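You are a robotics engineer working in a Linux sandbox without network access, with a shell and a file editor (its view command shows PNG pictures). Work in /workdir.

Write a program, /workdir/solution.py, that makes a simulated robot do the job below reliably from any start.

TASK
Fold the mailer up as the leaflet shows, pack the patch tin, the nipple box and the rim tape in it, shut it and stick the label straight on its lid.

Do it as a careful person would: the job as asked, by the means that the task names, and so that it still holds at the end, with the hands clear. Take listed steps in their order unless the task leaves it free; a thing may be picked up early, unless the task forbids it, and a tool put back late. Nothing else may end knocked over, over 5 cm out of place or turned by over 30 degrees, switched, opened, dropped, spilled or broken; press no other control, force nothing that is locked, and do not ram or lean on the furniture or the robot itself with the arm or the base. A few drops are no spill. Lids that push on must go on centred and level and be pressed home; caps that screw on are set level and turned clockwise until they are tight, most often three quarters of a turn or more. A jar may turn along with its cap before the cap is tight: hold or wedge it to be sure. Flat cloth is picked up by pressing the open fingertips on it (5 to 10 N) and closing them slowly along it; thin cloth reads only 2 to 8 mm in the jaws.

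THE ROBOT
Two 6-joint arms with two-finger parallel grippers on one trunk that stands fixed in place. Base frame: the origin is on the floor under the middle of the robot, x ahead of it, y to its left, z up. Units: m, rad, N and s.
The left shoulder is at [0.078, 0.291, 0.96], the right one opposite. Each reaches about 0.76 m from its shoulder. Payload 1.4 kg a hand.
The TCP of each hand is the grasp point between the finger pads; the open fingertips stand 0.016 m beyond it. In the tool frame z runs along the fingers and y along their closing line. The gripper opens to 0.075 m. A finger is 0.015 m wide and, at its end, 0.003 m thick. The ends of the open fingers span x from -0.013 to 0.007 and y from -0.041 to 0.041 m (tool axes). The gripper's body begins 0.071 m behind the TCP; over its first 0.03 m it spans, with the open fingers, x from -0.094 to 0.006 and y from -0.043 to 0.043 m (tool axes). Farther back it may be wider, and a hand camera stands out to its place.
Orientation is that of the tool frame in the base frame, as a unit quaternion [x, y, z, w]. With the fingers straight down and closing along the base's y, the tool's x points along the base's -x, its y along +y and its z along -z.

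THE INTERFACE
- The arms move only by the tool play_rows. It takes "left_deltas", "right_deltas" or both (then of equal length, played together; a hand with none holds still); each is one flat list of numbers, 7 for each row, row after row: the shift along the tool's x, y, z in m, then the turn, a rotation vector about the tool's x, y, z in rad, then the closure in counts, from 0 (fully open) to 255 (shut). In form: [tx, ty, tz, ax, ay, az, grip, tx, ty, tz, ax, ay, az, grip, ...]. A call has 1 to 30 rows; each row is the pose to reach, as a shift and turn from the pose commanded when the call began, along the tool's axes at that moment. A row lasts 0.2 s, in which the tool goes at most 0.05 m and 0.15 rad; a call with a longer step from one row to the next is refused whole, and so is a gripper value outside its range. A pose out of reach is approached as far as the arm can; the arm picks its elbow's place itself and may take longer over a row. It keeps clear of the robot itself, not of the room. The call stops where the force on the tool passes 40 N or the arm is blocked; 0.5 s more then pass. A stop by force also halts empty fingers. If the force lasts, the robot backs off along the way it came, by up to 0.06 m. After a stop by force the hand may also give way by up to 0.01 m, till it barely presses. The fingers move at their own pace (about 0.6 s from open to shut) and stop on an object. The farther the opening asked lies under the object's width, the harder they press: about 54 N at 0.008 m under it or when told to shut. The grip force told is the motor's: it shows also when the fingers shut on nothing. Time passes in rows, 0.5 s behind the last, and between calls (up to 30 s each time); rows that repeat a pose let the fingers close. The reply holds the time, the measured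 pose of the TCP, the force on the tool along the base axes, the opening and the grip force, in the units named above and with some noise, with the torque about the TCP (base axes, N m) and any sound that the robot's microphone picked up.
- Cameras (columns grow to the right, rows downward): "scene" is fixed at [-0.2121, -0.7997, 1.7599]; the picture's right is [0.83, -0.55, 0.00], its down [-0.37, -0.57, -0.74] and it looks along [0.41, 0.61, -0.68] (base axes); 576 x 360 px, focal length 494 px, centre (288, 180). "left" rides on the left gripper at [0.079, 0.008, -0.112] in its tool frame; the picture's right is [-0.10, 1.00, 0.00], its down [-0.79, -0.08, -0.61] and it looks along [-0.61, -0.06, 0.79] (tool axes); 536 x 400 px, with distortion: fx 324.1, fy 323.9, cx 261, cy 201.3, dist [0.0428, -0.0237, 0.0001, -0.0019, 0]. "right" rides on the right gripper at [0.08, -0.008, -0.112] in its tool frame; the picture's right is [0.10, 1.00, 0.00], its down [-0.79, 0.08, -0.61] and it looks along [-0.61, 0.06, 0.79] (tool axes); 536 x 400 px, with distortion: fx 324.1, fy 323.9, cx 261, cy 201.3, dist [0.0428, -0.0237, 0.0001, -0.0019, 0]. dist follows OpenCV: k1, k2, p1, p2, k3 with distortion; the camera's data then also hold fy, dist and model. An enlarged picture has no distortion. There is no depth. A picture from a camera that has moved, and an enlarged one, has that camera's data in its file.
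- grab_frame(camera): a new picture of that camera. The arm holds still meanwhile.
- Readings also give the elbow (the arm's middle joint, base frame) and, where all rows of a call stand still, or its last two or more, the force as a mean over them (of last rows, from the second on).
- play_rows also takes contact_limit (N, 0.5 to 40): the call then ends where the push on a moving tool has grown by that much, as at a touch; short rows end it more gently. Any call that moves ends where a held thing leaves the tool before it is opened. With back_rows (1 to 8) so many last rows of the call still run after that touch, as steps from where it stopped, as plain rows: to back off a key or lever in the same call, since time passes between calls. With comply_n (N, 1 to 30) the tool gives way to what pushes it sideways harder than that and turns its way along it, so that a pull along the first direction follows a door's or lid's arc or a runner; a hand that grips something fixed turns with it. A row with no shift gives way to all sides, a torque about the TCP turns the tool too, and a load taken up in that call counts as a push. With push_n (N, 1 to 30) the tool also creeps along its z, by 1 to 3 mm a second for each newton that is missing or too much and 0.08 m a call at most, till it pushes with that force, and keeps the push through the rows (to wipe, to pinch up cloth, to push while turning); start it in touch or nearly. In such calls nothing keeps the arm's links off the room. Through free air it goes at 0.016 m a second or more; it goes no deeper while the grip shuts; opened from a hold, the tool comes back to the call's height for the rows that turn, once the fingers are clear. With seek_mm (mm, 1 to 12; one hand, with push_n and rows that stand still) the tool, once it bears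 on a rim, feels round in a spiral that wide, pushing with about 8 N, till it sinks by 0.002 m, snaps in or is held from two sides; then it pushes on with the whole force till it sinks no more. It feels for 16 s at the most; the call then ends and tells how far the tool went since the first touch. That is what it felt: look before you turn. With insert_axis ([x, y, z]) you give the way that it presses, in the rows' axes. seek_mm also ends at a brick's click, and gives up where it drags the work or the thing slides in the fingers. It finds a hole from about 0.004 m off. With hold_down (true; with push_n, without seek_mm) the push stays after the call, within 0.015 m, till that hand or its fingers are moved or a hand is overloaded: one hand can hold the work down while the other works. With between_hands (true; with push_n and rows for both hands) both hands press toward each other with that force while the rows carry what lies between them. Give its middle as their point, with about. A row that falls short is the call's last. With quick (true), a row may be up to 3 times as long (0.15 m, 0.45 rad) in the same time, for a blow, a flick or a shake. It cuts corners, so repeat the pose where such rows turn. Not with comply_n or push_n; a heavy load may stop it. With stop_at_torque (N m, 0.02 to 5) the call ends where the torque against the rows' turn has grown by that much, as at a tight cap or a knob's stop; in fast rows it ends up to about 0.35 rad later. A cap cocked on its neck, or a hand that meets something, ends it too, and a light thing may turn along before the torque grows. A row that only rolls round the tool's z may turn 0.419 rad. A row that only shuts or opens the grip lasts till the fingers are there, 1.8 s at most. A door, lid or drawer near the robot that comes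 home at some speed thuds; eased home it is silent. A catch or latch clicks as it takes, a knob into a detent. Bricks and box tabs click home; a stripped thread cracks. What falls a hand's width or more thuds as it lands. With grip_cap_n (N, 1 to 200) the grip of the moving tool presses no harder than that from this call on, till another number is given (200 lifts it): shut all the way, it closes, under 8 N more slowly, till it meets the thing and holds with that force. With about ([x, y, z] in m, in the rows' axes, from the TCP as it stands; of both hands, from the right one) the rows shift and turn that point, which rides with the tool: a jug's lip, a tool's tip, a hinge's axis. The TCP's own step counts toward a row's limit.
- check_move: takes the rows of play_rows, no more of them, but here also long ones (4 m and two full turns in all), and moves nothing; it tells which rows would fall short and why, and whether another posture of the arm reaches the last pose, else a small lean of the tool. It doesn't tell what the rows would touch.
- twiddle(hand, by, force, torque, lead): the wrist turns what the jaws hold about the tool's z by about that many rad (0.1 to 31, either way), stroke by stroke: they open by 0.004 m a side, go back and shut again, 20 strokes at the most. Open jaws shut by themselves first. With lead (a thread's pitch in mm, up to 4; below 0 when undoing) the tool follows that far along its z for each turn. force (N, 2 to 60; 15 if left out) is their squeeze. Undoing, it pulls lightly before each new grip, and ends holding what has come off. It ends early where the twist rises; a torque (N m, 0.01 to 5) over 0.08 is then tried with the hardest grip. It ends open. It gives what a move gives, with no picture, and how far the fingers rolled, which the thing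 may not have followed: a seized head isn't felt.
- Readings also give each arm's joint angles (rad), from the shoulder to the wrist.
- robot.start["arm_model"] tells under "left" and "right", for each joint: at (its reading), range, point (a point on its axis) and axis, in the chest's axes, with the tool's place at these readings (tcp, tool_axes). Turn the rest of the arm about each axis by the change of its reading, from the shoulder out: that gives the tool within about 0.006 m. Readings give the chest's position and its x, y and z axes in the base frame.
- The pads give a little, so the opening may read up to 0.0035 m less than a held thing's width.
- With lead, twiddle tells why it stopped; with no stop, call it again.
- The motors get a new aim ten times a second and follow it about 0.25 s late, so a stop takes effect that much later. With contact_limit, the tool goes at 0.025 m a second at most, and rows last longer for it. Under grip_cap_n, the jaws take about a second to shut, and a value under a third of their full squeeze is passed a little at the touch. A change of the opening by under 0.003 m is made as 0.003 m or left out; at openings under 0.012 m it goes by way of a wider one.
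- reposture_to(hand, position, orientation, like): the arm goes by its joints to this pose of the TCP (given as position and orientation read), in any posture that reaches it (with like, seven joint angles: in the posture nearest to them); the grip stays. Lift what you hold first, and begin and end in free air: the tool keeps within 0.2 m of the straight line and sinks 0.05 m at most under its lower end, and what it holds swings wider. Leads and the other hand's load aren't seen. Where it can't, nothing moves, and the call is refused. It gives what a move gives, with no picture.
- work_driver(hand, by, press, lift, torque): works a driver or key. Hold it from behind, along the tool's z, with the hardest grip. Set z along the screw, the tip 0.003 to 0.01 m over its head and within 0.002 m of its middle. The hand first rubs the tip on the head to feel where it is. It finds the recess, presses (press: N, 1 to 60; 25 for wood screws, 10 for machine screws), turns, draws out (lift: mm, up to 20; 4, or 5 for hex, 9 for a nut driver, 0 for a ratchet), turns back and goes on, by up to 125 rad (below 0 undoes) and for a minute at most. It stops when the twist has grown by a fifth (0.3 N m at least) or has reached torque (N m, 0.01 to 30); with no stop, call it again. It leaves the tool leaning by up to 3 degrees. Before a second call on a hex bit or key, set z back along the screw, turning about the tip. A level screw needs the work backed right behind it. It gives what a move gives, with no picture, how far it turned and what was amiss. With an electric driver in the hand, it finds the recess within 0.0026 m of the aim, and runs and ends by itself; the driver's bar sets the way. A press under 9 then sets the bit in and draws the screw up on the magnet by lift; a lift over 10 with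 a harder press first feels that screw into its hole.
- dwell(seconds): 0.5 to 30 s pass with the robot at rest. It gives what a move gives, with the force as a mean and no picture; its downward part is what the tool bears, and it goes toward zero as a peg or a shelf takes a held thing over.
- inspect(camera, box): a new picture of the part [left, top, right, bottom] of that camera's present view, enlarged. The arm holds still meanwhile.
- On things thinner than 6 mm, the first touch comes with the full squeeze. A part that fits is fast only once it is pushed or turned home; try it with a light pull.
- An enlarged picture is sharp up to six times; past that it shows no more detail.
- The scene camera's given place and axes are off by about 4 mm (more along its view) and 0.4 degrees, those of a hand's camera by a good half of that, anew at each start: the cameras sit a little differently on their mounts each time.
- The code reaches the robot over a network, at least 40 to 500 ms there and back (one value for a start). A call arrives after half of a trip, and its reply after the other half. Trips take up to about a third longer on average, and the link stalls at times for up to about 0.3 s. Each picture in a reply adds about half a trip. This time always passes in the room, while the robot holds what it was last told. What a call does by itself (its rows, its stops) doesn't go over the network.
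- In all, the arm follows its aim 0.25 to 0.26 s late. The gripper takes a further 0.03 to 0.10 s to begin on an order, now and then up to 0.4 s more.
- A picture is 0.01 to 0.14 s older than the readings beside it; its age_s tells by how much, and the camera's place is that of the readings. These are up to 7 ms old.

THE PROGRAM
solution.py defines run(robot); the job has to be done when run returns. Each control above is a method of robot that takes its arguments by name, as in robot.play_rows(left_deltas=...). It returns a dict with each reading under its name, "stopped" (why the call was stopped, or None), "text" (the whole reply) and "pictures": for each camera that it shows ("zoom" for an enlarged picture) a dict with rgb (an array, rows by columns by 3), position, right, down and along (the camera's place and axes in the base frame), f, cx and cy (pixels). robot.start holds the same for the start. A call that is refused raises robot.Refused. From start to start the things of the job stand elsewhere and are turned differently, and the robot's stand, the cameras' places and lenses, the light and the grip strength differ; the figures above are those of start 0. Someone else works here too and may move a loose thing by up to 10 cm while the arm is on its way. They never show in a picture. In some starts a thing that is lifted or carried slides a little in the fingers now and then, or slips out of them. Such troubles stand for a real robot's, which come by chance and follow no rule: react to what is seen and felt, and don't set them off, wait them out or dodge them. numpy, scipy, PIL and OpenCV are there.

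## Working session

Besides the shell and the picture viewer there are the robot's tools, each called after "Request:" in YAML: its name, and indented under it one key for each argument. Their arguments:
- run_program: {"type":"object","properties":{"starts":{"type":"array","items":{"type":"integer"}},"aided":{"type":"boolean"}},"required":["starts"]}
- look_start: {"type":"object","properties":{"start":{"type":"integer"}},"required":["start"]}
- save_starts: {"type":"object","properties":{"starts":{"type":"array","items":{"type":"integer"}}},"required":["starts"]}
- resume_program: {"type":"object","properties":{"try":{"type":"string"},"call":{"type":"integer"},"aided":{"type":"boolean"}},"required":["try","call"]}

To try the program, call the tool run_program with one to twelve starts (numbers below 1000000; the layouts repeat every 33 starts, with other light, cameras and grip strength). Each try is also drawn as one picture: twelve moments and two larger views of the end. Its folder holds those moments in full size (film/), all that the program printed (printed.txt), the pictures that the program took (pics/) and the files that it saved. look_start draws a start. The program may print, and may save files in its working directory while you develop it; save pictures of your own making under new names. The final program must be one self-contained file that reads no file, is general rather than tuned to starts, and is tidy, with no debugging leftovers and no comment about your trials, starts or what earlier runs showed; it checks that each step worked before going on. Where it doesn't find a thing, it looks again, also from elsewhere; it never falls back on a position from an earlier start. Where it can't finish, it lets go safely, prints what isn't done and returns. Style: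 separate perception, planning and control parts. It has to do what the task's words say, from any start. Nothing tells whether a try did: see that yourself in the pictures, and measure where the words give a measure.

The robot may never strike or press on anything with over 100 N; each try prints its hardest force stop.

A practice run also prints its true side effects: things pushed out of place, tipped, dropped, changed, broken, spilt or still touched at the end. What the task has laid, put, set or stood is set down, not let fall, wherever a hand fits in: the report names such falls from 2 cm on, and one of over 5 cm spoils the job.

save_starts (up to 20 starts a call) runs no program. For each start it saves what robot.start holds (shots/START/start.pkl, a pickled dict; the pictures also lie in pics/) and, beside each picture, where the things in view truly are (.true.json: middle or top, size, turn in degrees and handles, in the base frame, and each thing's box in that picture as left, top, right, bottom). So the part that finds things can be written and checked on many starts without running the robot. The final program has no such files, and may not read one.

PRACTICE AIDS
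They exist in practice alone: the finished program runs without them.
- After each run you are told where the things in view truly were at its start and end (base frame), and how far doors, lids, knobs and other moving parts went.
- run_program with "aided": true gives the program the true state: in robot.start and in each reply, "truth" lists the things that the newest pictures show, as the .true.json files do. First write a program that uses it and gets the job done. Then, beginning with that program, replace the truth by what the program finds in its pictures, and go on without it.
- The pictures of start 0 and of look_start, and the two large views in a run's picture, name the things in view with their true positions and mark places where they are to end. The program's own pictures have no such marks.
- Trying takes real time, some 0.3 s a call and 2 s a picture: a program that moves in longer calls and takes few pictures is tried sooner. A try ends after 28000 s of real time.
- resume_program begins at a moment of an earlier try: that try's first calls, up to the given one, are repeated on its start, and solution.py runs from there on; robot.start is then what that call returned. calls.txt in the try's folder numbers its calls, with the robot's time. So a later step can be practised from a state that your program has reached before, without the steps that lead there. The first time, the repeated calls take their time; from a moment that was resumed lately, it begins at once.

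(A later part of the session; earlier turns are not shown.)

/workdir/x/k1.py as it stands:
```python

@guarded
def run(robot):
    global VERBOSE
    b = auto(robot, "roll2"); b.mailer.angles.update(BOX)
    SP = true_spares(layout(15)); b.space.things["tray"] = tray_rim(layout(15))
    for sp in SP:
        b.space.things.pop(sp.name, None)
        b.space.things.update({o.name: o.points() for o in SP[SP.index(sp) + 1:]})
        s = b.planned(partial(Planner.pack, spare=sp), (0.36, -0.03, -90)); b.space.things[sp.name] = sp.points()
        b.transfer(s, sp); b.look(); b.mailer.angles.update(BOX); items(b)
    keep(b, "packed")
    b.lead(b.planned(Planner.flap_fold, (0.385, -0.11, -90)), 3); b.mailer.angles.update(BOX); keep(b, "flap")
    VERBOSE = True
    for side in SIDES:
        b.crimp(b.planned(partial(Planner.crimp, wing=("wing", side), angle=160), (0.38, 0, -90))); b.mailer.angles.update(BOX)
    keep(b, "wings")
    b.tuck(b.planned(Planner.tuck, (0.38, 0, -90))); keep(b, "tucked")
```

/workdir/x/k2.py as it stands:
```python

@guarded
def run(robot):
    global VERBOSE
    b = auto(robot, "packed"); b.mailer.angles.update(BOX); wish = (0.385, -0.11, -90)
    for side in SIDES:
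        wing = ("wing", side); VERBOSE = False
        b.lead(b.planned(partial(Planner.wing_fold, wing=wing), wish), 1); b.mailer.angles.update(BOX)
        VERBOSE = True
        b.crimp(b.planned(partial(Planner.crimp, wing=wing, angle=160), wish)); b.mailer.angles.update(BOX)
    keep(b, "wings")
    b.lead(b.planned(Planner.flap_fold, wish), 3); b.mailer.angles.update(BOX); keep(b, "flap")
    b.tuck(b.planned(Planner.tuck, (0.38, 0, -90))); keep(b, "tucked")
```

View /workdir/v/a.png

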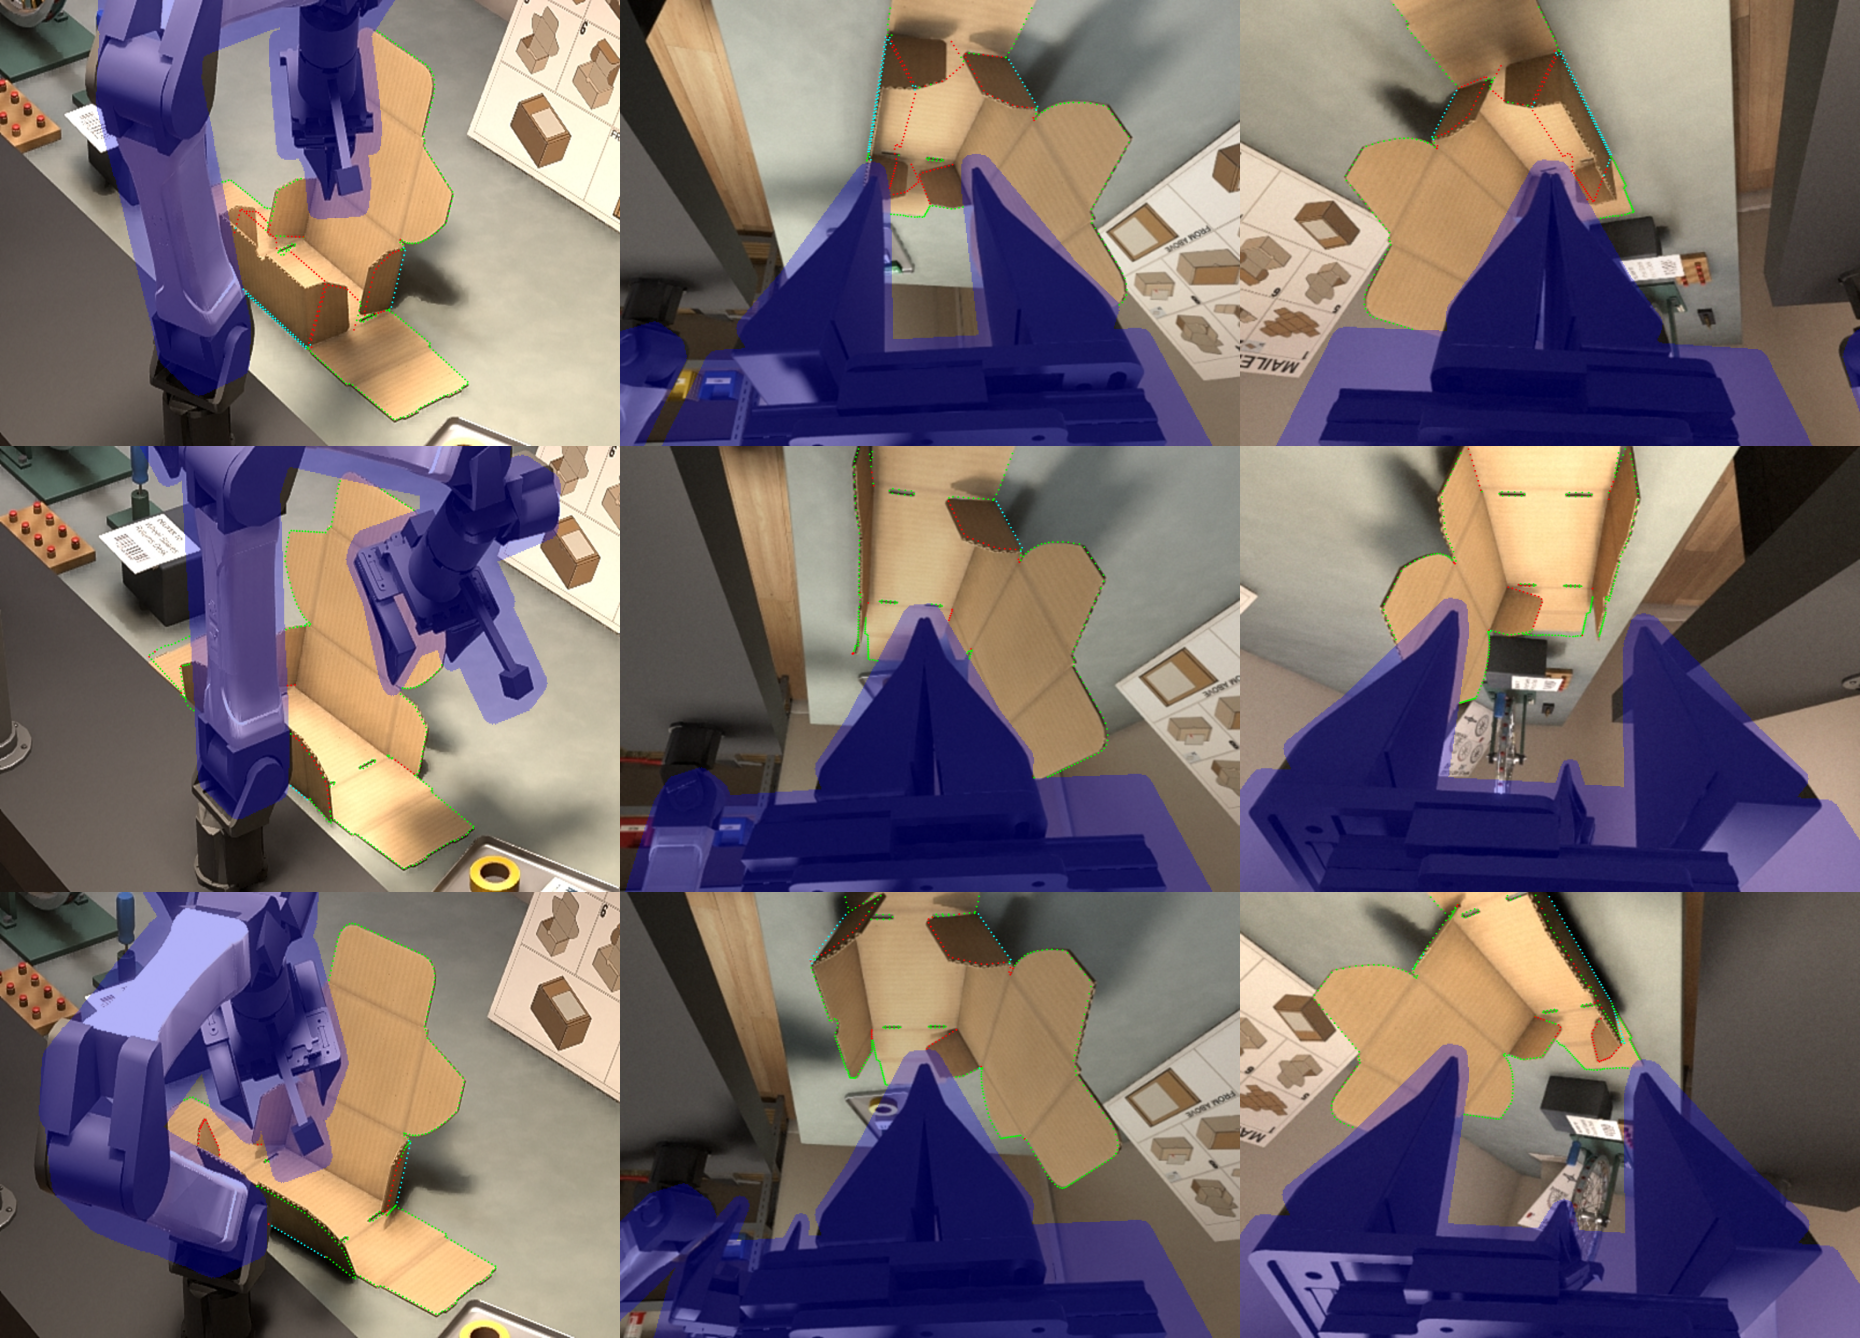

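```bash
cd /workdir && wc -l p/*.py dev.py x/g1.py x/h6.py x/k1.py x/k2.py x/m7.py x/m10.py && cat p/a_geo.py p/b_arm.py
```

```text
   166 p/a_geo.py
   152 p/b_arm.py
   152 p/c_model.py
   150 p/d_space.py
   107 p/e_rig.py
   339 p/f_see.py
    85 p/f_things.py
    44 p/g_eyes.py
    57 p/h_plan.py
   541 p/i_strokes.py
    72 p/j_job.py
   232 p/k_fold.py
    42 p/l_steps.py
   125 dev.py
     7 x/g1.py
     5 x/h6.py
    18 x/k1.py
    13 x/k2.py
    39 x/m7.py
    25 x/m10.py
  2371 total
"""Folds a mailer, packs three spares in it, shuts it and labels it.

Parts: geometry, models (arm, mailer, free space), control, perception, planning, and the job itself.
Lengths are in metres; fold angles are in degrees, all other angles in radians.
"""
import contextlib
import itertools
from functools import partial

import cv2
import numpy as np
from scipy import ndimage
from scipy.spatial import cKDTree
from scipy.spatial.transform import Rotation

MM = 0.001
EX, EY, EZ = np.eye(3)


class Trouble(Exception):
    """A step did not work out."""


# ---------------------------------------------------------------- geometry (all of it takes arrays of things)

def vec(*parts):
    return np.stack(np.broadcast_arrays(*parts), -1).astype(float)


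def dot(a, b):
    return np.sum(a * b, -1)


def norm(a):
    return np.linalg.norm(a, axis=-1)


def unit(a):
    return np.asarray(a, float) / (norm(a)[..., None] + 1e-12)


def sind(degrees):
    return np.sin(np.radians(degrees))


def cosd(degrees):
    return np.cos(np.radians(degrees))


def rot(turn):
    turn = np.asarray(turn, float)
    return Rotation.from_rotvec(turn.reshape(-1, 3)).as_matrix().reshape(turn.shape[:-1] + (3, 3))


def rotvec(R):
    return Rotation.from_matrix(R.reshape(-1, 3, 3)).as_rotvec().reshape(R.shape[:-2] + (3,))


def pose(position=(0, 0, 0), R=np.eye(3)):
    position = np.asarray(position, float)
    T = np.zeros(np.broadcast_shapes(position.shape[:-1], R.shape[:-2]) + (4, 4))
    T[..., :3, :3], T[..., :3, 3], T[..., 3, 3] = R, position, 1
    return T


def shift(x=0.0, y=0.0, z=0.0):
    return pose(vec(x, y, z))


def turn(axis, degrees):
    return pose(R=rot(np.radians(degrees)[..., None] * axis))


def inv(T):
    R = np.swapaxes(T[..., :3, :3], -1, -2)
    return pose(-(R @ T[..., :3, 3:])[..., 0], R)


def place(T, point):
    """One point for each pose."""
    return (T[..., :3, :3] @ np.asarray(point, float)[..., None])[..., 0] + T[..., :3, 3]


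def apply(T, points):
    """A list of points for each pose."""
    return points @ np.swapaxes(T[..., :3, :3], -1, -2) + T[..., None, :3, 3]


def twist(x):
    return pose(x[..., :3], rot(x[..., 3:]))


def untwist(T):
    return np.concatenate([T[..., :3, 3], rotvec(T[..., :3, :3])], -1)


def axes(z, toward):
    """The orientation with this z whose x leans toward the given direction."""
    z = unit(z)
    x = unit(toward - z * dot(np.asarray(toward, float), z)[..., None])
    z = np.broadcast_to(z, x.shape)
    return np.stack([x, np.cross(z, x), z], -1)


def heading(T):
    return np.degrees(np.arctan2(T[..., 1, 0], T[..., 0, 0]))


def wrap(degrees, period=360):
    return (degrees + period / 2) % period - period / 2


def gap(A, B):
    """Distance and angle between poses."""
    x = untwist(inv(A) @ B)
    return norm(x[..., :3]), norm(x[..., 3:])


def blend(A, B, share):
    return A @ twist(np.asarray(share, float)[..., None] * untwist(inv(A) @ B))


def grid(*ranges):
    """All combinations of the values, as one array for each range."""
    return np.array(list(itertools.product(*ranges)), float).reshape(-1, len(ranges)).T


def rim_points(polygon, step):
    """Points along a closed polygon's sides, and each side's direction."""
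    points, ways = [], []
    for a, b in zip(polygon, np.roll(polygon, -1, 0)):
        count = max(1, round(norm(b - a) / step))
        points += [a + (b - a) * (i + 0.5) / count for i in range(count)]
        ways += [unit(b - a)] * count
    return np.array(points), np.array(ways)


def inside(polygon, points):
    """Which of the plane points lie within the polygon."""
    result = np.zeros(points.shape[:-1], bool)
    x, y = points[..., 0], points[..., 1]
    for (ax, ay), (bx, by) in zip(polygon, np.roll(polygon, -1, 0)):
        if ay != by:
            result ^= ((ay > y) != (by > y)) & (x < ax + (y - ay) * (bx - ax) / (by - ay))
    return result


def block_points(T, size, step=0.015):
    """Points on the top and sides of a block that stands on the origin of T."""
    points = grid(*[np.linspace(-s / 2, s / 2, max(2, round(s / step) + 1)) for s in size]).T
    outer = (np.abs(points[:, :2]) > np.array(size[:2]) / 2 - 1e-6).any(1) | (points[:, 2] > size[2] / 2 - 1e-6)
    return apply(T, points[outer] + [0, 0, size[2] / 2])


def settle(misses, x, soft, rounds=3):
    """Least squares that heeds misses beyond `soft` less and less; gives the solution and its misses."""
    for _ in range(rounds):
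        miss = misses(x)
        J, step = np.stack([(misses(x + 1e-6 * e) - miss) / 1e-6 for e in np.eye(len(x))], 1), 0 * x
        weight = np.ones(len(miss))
        for _ in range(15):
            step = -np.linalg.solve((J.T * weight) @ J, J.T @ (weight * miss))
            weight = 1 / (1 + ((miss + J @ step) / soft) ** 2)
        x = x + step
    return x, misses(x)


# ---------------------------------------------------------------- model of the arms

JOINTS = [0, 1, 3, 4, 5, 6]
OPEN = 75 * MM
TIP = np.array([1, 0, 16]) * MM

# An arm's errors: joint zeros, camera mount (shift, turn), foot shift, foot tilt.
ERROR_MEAN = np.array([0, -6, 5, 7, 0, 0, 0.3, 0, 3.4, 2, 1, 0, 4, 0, -1.5, 0, -17]) / 1000
ERROR_MIRRORED = np.array([-2, 0, 0, 0, 2, 5, 0, 0, 0, 0, 0, 0, 0, 0.7, 0, 10, 0]) / 1000
ERROR_SPREAD = np.array([15, 12, 10, 35, 40, 40, 2.2, 2.2, 2.7, 4, 4, 4, 4, 3, 3, 5, 5]) / 1000
FLEX = np.array([1.0, 0.2, 13.5, 15, -10]) / 1000
MASSES = np.array([1.2, 0.9, 0.4, 0.4, 0.8])
BONE_RADII = np.array([40, 40, 44, 38, 36, 32]) * MM
STIFFNESS = np.array([250, 220, 95, 18, 13, 10])


class Linkage:
    """Closed-form kinematics. Angles: swing, lift, elbow, wrist pitch, wrist side, roll."""

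    def __init__(self, model, chest):
        points = apply(chest, np.array(model["point"])[JOINTS])
        ways = unit(np.array(model["axis"])[JOINTS] @ chest[:3, :3].T)
        u, _, vt = np.linalg.svd(np.array(model["tool_axes"]).T)
        tool = chest @ pose(model["tcp"], u @ vt)
        along = np.linalg.lstsq(np.stack([ways[4], -ways[5]], 1), points[5] - points[4], rcond=None)[0][0]
        wrist = points[4] + along * ways[4]
        self.wrist = place(inv(tool), wrist)
        self.foot = points[0]
        self.shoulder = np.array([norm((points[1] - points[0])[:2]), points[1][2]])
        self.links = norm(np.array([points[2] - points[1], points[3] - points[2], wrist - points[3]]))
        mirror = np.sign(ways[0][2])
        signs = np.array([mirror, 1, 1, 1, mirror, mirror])
        zeros = np.array([0, 0, 0.24, -0.24, np.pi / 2, 0])
        self.limits = np.sort((np.array(model["range"])[JOINTS] - zeros[:, None]) * signs[:, None], 1)

    @staticmethod
    def plane(swing):
        ahead = vec(np.cos(swing), np.sin(swing), 0)
        return ahead, np.cross(EZ, ahead), lambda a: np.sin(a)[..., None] * ahead + np.cos(a)[..., None] * EZ

    def forward(self, q):
        """The tool's pose; the places of shoulder, elbow, knuckle and wrist; the axes of the last five joints."""
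        ahead, left, along = self.plane(q[..., 0])
        pitches = np.cumsum(q[..., 1:4], -1)
        joints = [self.foot * [1, 1, 0] + self.shoulder[0] * ahead + self.shoulder[1] * EZ]
        for i in range(3):
            joints.append(joints[-1] + self.links[i] * along(pitches[..., i]))
        across = along(pitches[..., 2] + np.pi / 2)
        z = np.cos(q[..., 4:5]) * along(pitches[..., 2]) - np.sin(q[..., 4:5]) * left
        R = axes(z, np.cos(q[..., 5:]) * across + np.sin(q[..., 5:]) * np.cross(z, across))
        return pose(joints[3] - R @ self.wrist, R), np.stack(joints, -2), np.stack([left, left, left, across, z], -2)

    def bones(self, q):
        """Both ends of upper arm, elbow, forearm, knuckle, wrist motor and hand motor; BONE_RADII tells how thick they are."""
        T, joints, ways = self.forward(q)
        shoulder, elbow, knuckle, wrist = np.moveaxis(joints, -2, 0)
        line = unit(knuckle - elbow)
        corner = elbow + 0.014 * line + 0.058 * np.cross(line, ways[..., 0, :])
        return (np.stack([shoulder, elbow, corner, knuckle, wrist, wrist], -2),
                np.stack([elbow, corner, knuckle, wrist, wrist - 0.07 * ways[..., 3, :], wrist + 0.05 * T[..., :3, 2]], -2))

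    def inverse(self, T):
        """Angles for the poses; one that is too far gets an elbow angle below zero."""
        x, z, wrist = T[..., :3, 0], T[..., :3, 2], place(T, self.wrist)
        swing = np.arctan2(wrist[..., 1] - self.foot[1], wrist[..., 0] - self.foot[0])
        ahead, left, along = self.plane(swing)
        pitch = np.arctan2(dot(z, ahead), z[..., 2]) % (2 * np.pi)
        span = wrist - self.links[2] * along(pitch) - self.foot * [1, 1, 0] - self.shoulder[0] * ahead - self.shoulder[1] * EZ
        upper, lower = self.links[:2]
        cosine = (dot(span, span) - upper ** 2 - lower ** 2) / (2 * upper * lower)
        elbow = np.arccos(np.clip(cosine, -1, 1))
        lift = (np.arctan2(dot(span, ahead), span[..., 2]) + 1) % (2 * np.pi) - 1
        lift = lift - np.arctan2(lower * np.sin(elbow), upper + lower * np.cos(elbow))
        across = along(pitch + np.pi / 2)
        return vec(swing, lift, elbow - np.maximum(cosine - 1, 0), pitch - lift - elbow,
                   -np.arcsin(np.clip(dot(z, left), -1, 1)), np.arctan2(dot(np.cross(across, x), z), dot(across, x)))

    def room(self, q):
        """How far (rad) the postures stay from the limits and from a stretched elbow or a wrist turned square."""
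        room = np.minimum(q - self.limits[:, 0], self.limits[:, 1] - q)
        room[..., 2] = np.minimum(room[..., 2], (q[..., 2] - 0.25) / 2)
        room[..., 4] -= 0.15
        return room.min(-1)


class Arm:
    """One arm: what it was told, what it reads, and where its hand truly is."""

    def __init__(self, side, start):
        self.side = side
        self.sign = 1 if side == "left" else -1
        self.linkage = Linkage(start["arm_model"][side], pose(start["chest position"], np.array(start["chest axes"]).T))
        self.errors = self.usual_errors()
        self.mount = None
        self.read(start)
        self.aim_q = self.q
        self.opening = OPEN
        self.trail = []
        self.load = None

    def usual_errors(self):
        return ERROR_MEAN + self.sign * ERROR_MIRRORED

    def read(self, reply):
        R = Rotation.from_quat(reply[self.side + "_orientation"]).as_matrix()
        self.q = self.linkage.inverse(pose(reply[self.side + "_position"], R))
        self.force = np.array(reply[self.side + "_wrist_force"])
        self.width = reply[self.side + "_grip_width"]
        self.squeeze = reply[self.side + "_grasp_force"]

    def bend(self, q, errors):
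        """What the links' angles have beyond the motors' readings."""
        T, joints, ways = self.linkage.forward(q)
        hand = place(T, self.linkage.wrist + [0.02, 0, 0.05])[..., None, :]
        centres = np.concatenate([(joints[..., :2, :] + joints[..., 1:3, :]) / 2, joints[..., 2:, :], hand], -2)
        moments = np.cumsum((centres * MASSES[:, None])[..., ::-1, :], -2)[..., ::-1, :]
        levers = moments - np.cumsum(MASSES[::-1])[::-1, None] * joints[..., [0, 1, 2, 3, 3], :]
        sag = FLEX * -9.81 * np.cross(ways, levers)[..., 2]
        return errors[:6] + np.concatenate([0 * sag[..., :1], sag], -1)

    def footing(self, errors):
        R, foot = rot([errors[15], errors[16], 0]), self.linkage.foot
        return pose(foot - R @ foot + errors[12:15], R)

    def true(self, q, errors=None):
        errors = self.errors if errors is None else errors
        return self.footing(errors) @ self.linkage.forward(q + self.bend(q, errors))[0]

    def camera(self, q, errors=None):
        errors = self.errors if errors is None else errors
        return self.true(q, errors) @ self.mount @ twist(errors[6:12])

    def solve(self, T):
        """Motor angles that put the hand truly at the poses."""
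        links = self.linkage.inverse(inv(self.footing(self.errors)) @ T)
        return links - self.bend(links, self.errors)

    def pushing(self, T, force, point=TIP):
        """The aims that make a point of the hand push with this force while it is held up at the poses."""
        q = self.solve(T)
        near = place(self.linkage.forward(q[..., None, :] + 1e-6 * np.eye(7, 6))[0], np.asarray(point)[..., None, :])
        return self.true(q + dot(near[..., :6, :] - near[..., 6:, :], np.asarray(force)[..., None, :]) / 1e-6 / STIFFNESS)

    @property
    def at(self):
        return self.true(self.q)

    @property
    def aim(self):
        return self.true(self.aim_q)
```

```bash
cd /workdir && cat p/c_model.py p/d_space.py
```

```text
# ---------------------------------------------------------------- model of the mailer
# Its frame: x to its right, y to its back, z up, from the middle of the base panel.
# A panel's frame: x from its crease outward, y out of its inner face, z along the crease.

CARD = 3 * MM
SIDES = (1, -1)


class Panel:
    def __init__(self, parent, crease, outward, outline):
        self.parent = parent
        out = vec(*outward, 0)
        self.flat = pose(vec(*crease, 0) * MM, np.stack([out, EZ, np.cross(out, EZ)], 1))
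        shape = apply(inv(self.flat), vec(*np.array(outline).T, 0) * MM)[:, [0, 2]]
        self.shape = shape if cv2.contourArea(shape.astype(np.float32) * 1000, True) > 0 else shape[::-1]
        self.length, self.low, self.high = shape[:, 0].max(), shape[:, 1].min(), shape[:, 1].max()
        face = grid(np.arange(shape[:, 0].min() + 0.008, self.length, 0.012), np.arange(self.low + 0.008, self.high, 0.012)).T
        self.points = self.lift(np.vstack([rim_points(self.shape, 0.008)[0], face[inside(self.shape, face)]]))

    @staticmethod
    def lift(points, height=0.0):
        return vec(points[..., 0], height, points[..., 1])


def cut_blank():
    """The die line in mm. Panels at the sides are named with their side: 1 right, -1 left."""
    def whole(half):
        return half + [(-x, y) for x, y in half[::-1] if x]

    panels = {
        "base": Panel(None, (0, 0), (1, 0), whole([(88.2, -56.5), (88.2, 56.5)])),
        "front": Panel("base", (0, -56.5), (0, -1),
                       whole([(84.8, -56.5), (84.8, -129.2), (11, -129.2), (9.3, -123.4), (5.3, -119.5), (0, -118.2)])),
        "back": Panel("base", (0, 56.5), (0, 1), whole([(84.8, 56.5), (84.8, 129.2)])),
        "lid": Panel("back", (0, 129.2), (0, 1), whole([(76.6, 129.2), (76.6, 237.5)])),
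        "flap": Panel("lid", (0, 237.5), (0, 1),
                      whole([(71.9, 237.5), (71.9, 283), (70.5, 291), (65.4, 299), (58, 303.8), (50, 305.3)]))}
    ear = [(84.8, 60), (132, 60), (136, 64), (136, 111), (111, 125.2), (84.8, 127)]
    wing = [(76.6, 131.8), (87, 133.3), (94.2, 135.8), (107.5, 143), (117.5, 151.6), (129.2, 164.2), (139.5, 178.3),
            (139.5, 209.5), (76.6, 231.5)]
    strips = {"outer": [(88.2, 56.4), (93, 57.7), (161.3, 57.7)], "top": [(161.3, 53.5), (168, 53.3)],
              "inner": [(168, 53.3), (237, 50.5), (237, 41), (239.5, 38.5), (239.5, 21), (237, 18.5)]}
    for side in SIDES:
        for wall, end in (("front", -1), ("back", 1)):
            panels[wall + " ear", side] = Panel(wall, (84.8 * side, 88 * end), (side, 0), np.array(ear) * [side, end])
        panels["wing", side] = Panel("lid", (76.6 * side, 194), (side, 0), np.array(wing) * [side, 1])
        parent = "base"
        for name, half in strips.items():
            outline = np.array(half + [(x, -y) for x, y in half[::-1]]) * [side, 1]
            panels[name, side] = Panel(parent, (half[0][0] * side, 0), (side, 0), outline)
            parent = name, side
    return panels


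PANELS = cut_blank()
CREASES = list(PANELS)[1:]
SLOT = np.array([(78.6, 18.5), (78.6, 41), (83.4, 41), (83.4, 18.5)]) * MM
LINKS = {name: inv(PANELS[PANELS[name].parent].flat) @ PANELS[name].flat for name in CREASES}


class Mailer:
    """The mailer's pose and fold angles."""

    def __init__(self, T, angles=None):
        self.T = T
        self.angles = angles or dict.fromkeys(CREASES, 0.0)

    def __getitem__(self, name):
        return self.angles[name]

    def bent(self, changes, T=None):
        return Mailer(self.T if T is None else T, {**self.angles, **changes})

    def frames(self):
        frames = {"base": self.T @ PANELS["base"].flat}
        for name in CREASES:
            frames[name] = frames[PANELS[name].parent] @ LINKS[name] @ turn(EZ, self.angles[name])
        return frames

    def frame(self, name):
        if name == "base":
            return self.T @ PANELS["base"].flat
        return self.crease(name) @ turn(EZ, self.angles[name])

    def crease(self, name):
        """The panel's frame as if it were not folded."""
        return self.frame(PANELS[name].parent) @ LINKS[name]

    def points(self):
        return self.parted([])[1]

    def parted(self, names):
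        """Points on these panels, and points on all others."""
        points = {name: apply(frame, PANELS[name].points) for name, frame in self.frames().items()}
        return [np.vstack([np.zeros((0, 3))] + [P for name, P in points.items() if (name in names) == which]) for which in (True, False)]


def sprung(angle):
    """The angle to which a crease springs back from its deepest fold."""
    return max(0.0, 0.65 * angle - 9)


def kind(name):
    return name if isinstance(name, str) else name[0]


# ---------------------------------------------------------------- model of the spares

class Spare:
    """A thing to pack. Its frame T stands under its middle, with x along its length.
    Its slot is a place in the mailer, where the jaws hold it along the mailer's x, turned by `spin` from its own x."""

    def __init__(self, name, size, slot, spin, nudge=0):
        self.name, self.size, self.slot, self.spin, self.nudge = name, np.array(size) * MM, shift(*np.array(slot) * MM, CARD / 2), spin, nudge * MM
        self.round = size[0] == size[1]
        angle = np.arange(0, 360, 15)
        self.outline = (vec(cosd(angle), sind(angle)) if self.round else np.array([(1, 1), (-1, 1), (-1, -1), (1, -1)])) * self.size[:2] / 2
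        self.T = None

    def points(self):
        rim = rim_points(self.outline, 0.008)[0]
        return apply(self.T, np.vstack([vec(*(share * rim).T, z) for share, z in ((1, 0.004), (1, self.size[2]), (0.5, self.size[2]))]))


def spares():
    return [Spare("rim tape", (52, 52, 16), (27, 26), 0, -5), Spare("nipple box", (58, 40, 17), (24, -23), 0, -5),
            Spare("patch tin", (70, 42, 16), (-41, 4), 90)]


# ---------------------------------------------------------------- model of the label and its feeder
# The label's frame: x to its right, y to the top of its text, z out of its face. It bends between thirds of its sides.

LABEL = np.array([100, 92]) * MM
THIRD = LABEL / 3
SQUARE = np.array([(1, 1), (-1, 1), (-1, -1), (1, -1)]) / 2


def bent_corner(side, roll, tilt):
    """The frame of a front corner of the label when its side is raised by `roll` and its front by `tilt`."""
    return shift(side * THIRD[0] / 2) @ turn(EY, -side * roll) @ shift(0, -THIRD[1] / 2) @ turn(EX, -tilt)


def feeder_points(label):
    """Points on the feeder and its lip, from the pose of the label on it."""
    lip = grid(np.linspace(-0.052, 0.052, 27), (-0.0305, -0.026), (-0.002, 0)).T
    return np.vstack([block_points(label @ shift(0, 0.0365, -0.075), (0.12, 0.118, 0.075), 0.01), apply(label, lip)])


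def label_place(mailer):
    """Where the label belongs on the shut lid."""
    return mailer.T @ shift(0.012, 0, PANELS["back"].length + CARD / 2)

# ---------------------------------------------------------------- model of the free space

TABLE = 0.73
SHELF = np.array([0.145, 0.42, 0.85])


def stand_distance(P):
    """Clearance of points from the shelf that carries the arms, and from the mast on it."""
    beyond = vec(P[..., 0], np.abs(P[..., 1]), P[..., 2]) - SHELF
    return np.minimum(norm(beyond.clip(0)) + beyond.max(-1).clip(None, 0) - 0.019, norm(P[..., :2]) - 0.035)


def finger_distance(P, opening):
    """Rough signed distance of points in the tool frame from the fingers."""
    x, y, up = P[..., 0], np.abs(P[..., 1]) - opening / 2, 0.016 - P[..., 2]
    slant = np.minimum((-x - 0.0045 - up) * 0.71, (-x + 0.06 - 2.2 * up) * 0.41)
    outer = y - 0.003 - np.maximum(0.17 * up, 0.33 * up - 0.0045)
    return np.maximum.reduce([-up, up - 0.08, x - 0.0065, -x - 0.094, slant, 0.04 * up - y, outer])


def body_distance(P, opening):
    """Rough signed distance of points in the tool frame from the gripper's body, its motor and the camera."""
    x, y, z = P[..., 0], np.abs(P[..., 1]), P[..., 2]
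    plate = np.maximum.reduce([np.abs(x + 0.044) - 0.05, y - np.maximum(0.043, opening / 2 + 0.024), np.abs(z + 0.075) - 0.013])
    motor = np.maximum(np.hypot(x + 0.044, y) - 0.03, np.abs(z + 0.14) - 0.055)
    camera = np.maximum.reduce([np.abs(x - 0.042) - 0.057, y - 0.02, np.abs(z + 0.12) - 0.016])
    return np.minimum.reduce([plate, motor, camera])


def line_distance(P, a, b):
    """The least distance of the points from each line between a and b."""
    way = b - a
    length = dot(way, way)[..., None]
    ahead = way @ P.T - dot(way, a)[..., None]
    along = np.clip(ahead / length, 0, 1)
    squares = dot(P, P) - 2 * a @ P.T + dot(a, a)[..., None] + along * (along * length - 2 * ahead)
    return np.sqrt(squares.min(-1, initial=1.0).clip(0))


def hand_parts(opening):
    """Points on the hand's convex parts, in the tool frame: lower and upper fingers, plate, motor, camera."""
    half = opening / 2 / MM
    wide = max(43, half + 24)
    levels = [grid(xs, np.add(ys, half), [z]).T for xs, ys, z in (((-4.5, 6.5), (0, 3), 16), ((-29, 6.5), (1, 8), -12),
                                                                 ((-56, -25, 6.5), (2, 17), -40), ((-93, -44, 6.5), (3, 22), -54))]
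    fingers = [np.vstack(part) * [1, side, 1] for part in (levels[:3], levels[2:]) for side in SIDES]
    plate = grid((-94, -60, -27, 6.5), (-wide, -wide / 2, 0, wide / 2, wide), (-62, -88)).T
    angle, z = grid(np.arange(0, 360, 45), (-110, -135, -160, -190))
    camera = grid((-15, 25, 65, 99), (-20, 20), (-104, -136)).T
    return [part * MM for part in (*fingers, plate, vec(-44 + 30 * cosd(angle), 30 * sind(angle), z), camera)]


def arm_parts(arm, q, opening):
    """Points on the convex parts of a hand and its arm."""
    ball, T = unit(np.vstack([np.eye(3), -np.eye(3), grid(SIDES, SIDES, SIDES).T])), arm.true(q)
    parts = [apply(T, part) for part in hand_parts(opening)]
    for a, b, radius in zip(*arm.linkage.bones(q), BONE_RADII):
        spine = np.linspace(a, b, 2 + int(norm(b - a) / 0.035))
        parts += [np.vstack([c + radius * ball, d + radius * ball]) for c, d in zip(spine, spine[1:])]
    return parts


def arm_points(arm, q, opening):
    return np.unique(np.vstack(arm_parts(arm, q, opening)), axis=0)


class Space:
    """Tells how much clearance postures have from the table, the robot and the things that stand about."""

    def __init__(self, table):
        self.table, self.front = table, 0.0
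        self.things = {}

    def fixed(self, without=()):
        return np.vstack([np.zeros((0, 3))] + [points for name, points in self.things.items() if name not in without])

    def own_margin(self, arm, q, T, opening):
        """Clearance from the joints' limits, the table (but for the fingertips), the robot's stand and the upper arm."""
        local = np.vstack(hand_parts(opening))
        hand = apply(T, local)
        starts, ends = arm.linkage.bones(q)
        joints, shoulder, upper = ends[..., 2:, :], starts[..., :1, :], ends[..., :1, :] - starts[..., :1, :]
        along = (dot(hand - shoulder, upper) / dot(upper, upper)).clip(-0.2, 1)
        low = hand[..., 2] - self.table + np.interp(local[:, 2], [-0.04, -0.012, 0.016], [0, 0.01, 1])
        hand_room = np.minimum.reduce([low, stand_distance(hand), norm(hand - shoulder - along[..., None] * upper) - 0.056])
        joint_room = np.minimum(joints[..., 2] - self.table, stand_distance(joints)) - BONE_RADII[2:]
        return np.minimum.reduce([arm.linkage.room(q) * 0.12, hand_room.min(-1), joint_room.min(-1)])

    @staticmethod
    def hand_margin(T, opening, points, fingers=True):
        """Clearance of the hand from the points."""
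        if not len(points):
            return np.full(T.shape[:-2], 1.0)
        local = apply(inv(T).astype(np.float32), points.astype(np.float32))
        distance = body_distance(local, opening)
        return (np.minimum(distance, finger_distance(local, opening)) if fingers else distance).min(-1)

    def arm_margin(self, arm, q, T, opening, points, fingers=True):
        """Clearance of the hand and the arm from the points."""
        bones = line_distance(points, *arm.linkage.bones(q)) - BONE_RADII
        return np.minimum(self.hand_margin(T, opening, points, fingers), bones.min(-1))

    def margin(self, arm, T, opening, points, touched=None, other=None, q=None, spare=0.0):
        """The least of all clearances for each pose. The fingers may meet the points in `touched`;
        `other` are points on the other arm. The robot's own limits count as so much roomier as `spare` says."""
        shape = T.shape[:-2]
        T = T.reshape(-1, 4, 4)
        q = arm.solve(T) if q is None else q.reshape(-1, 6)
        result = self.own_margin(arm, q, T, opening) + spare
        for group, fingers, kept in ((other, True, 0.018 - spare), (points, True, 0.0), (touched, False, 0.0)):
            alive = np.flatnonzero(result > -0.004)
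            for i in (np.array_split(alive, len(alive) // 200 + 1) if group is not None and len(alive) else ()):
                result[i] = np.minimum(result[i], self.arm_margin(arm, q[i], T[i], opening, group, fingers) - kept)
        return result.reshape(shape)

    def route(self, arm, goal, opening, points, other):
        """Legs from the arm's aim to the goal posture: out of the narrows, through free air, and into the narrows."""
        def margin(q):
            T = arm.true(q)
            load = apply(T, TIP[None] if arm.load is None else arm.load)
            room = np.minimum(self.margin(arm, T, opening, points, other=other, q=q, spare=0.012), load[..., 2].min(-1) - self.table)
            return room if arm.load is None else np.minimum(room, np.minimum(tree.query(load)[0], stand_distance(load)).min(-1))

        def stand_off(q):
            if margin(q) > 0.028:
                return q
            ways = unit(grid(*[(-1, -0.4, 0, 0.4, 1)] * 2, (0, 0.4, 1)).T)
            tracks = arm.solve(pose(ways[:, None] * np.linspace(0.01, 0.07, 7)[:, None]) @ arm.true(q))
            room = margin(tracks).clip(None, 0.028)
            best = np.argmax(room.sum(1) + 3 * room.min(1) + 2 * room[:, -1])
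            return tracks[best, room[best].argmax()]

        def clear(wanted, *stations):
            return margin(np.vstack([np.linspace(a, b, 2 + int(np.abs(b - a).max() / 0.05)) for a, b in zip(stations, stations[1:])])).min() > wanted

        tree = cKDTree(np.vstack([points, other]))
        start, end, random = stand_off(arm.aim_q), stand_off(goal), np.random.default_rng(0)
        for wanted in np.minimum((0.022, 0.012), margin(np.array([start, end])).min() - 0.003):
            if clear(wanted, start, end):
                return [start], [end], [goal]
            for count, shares in ((150, (0.5,)), (400, (0.1, 0.9))):
                scale = np.linspace(0.25, 1.5, count)[:, None, None]
                stray = scale * (random.normal(size=(count, len(shares), 6)) * [0.06, 0.06, 0.04, 0.25, 0.25, 0.25] + [0, 0, 0.08, 0, 0, 0])
                middle = arm.true(start + np.array(shares)[:, None] * (end - start))
                q = arm.solve(pose(middle[..., :3, 3] + stray[..., :3], rot(stray[..., 3:]) @ middle[..., :3, :3]))
                for stations in q[margin(q).min(1) > wanted][:40]:
                    if clear(wanted, start, *stations, end):
                        return [start], [*stations, end], [goal]
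        raise Trouble(f"the {arm.side} hand finds no free way to {np.round(arm.true(goal)[:3, 3], 3)}")
```

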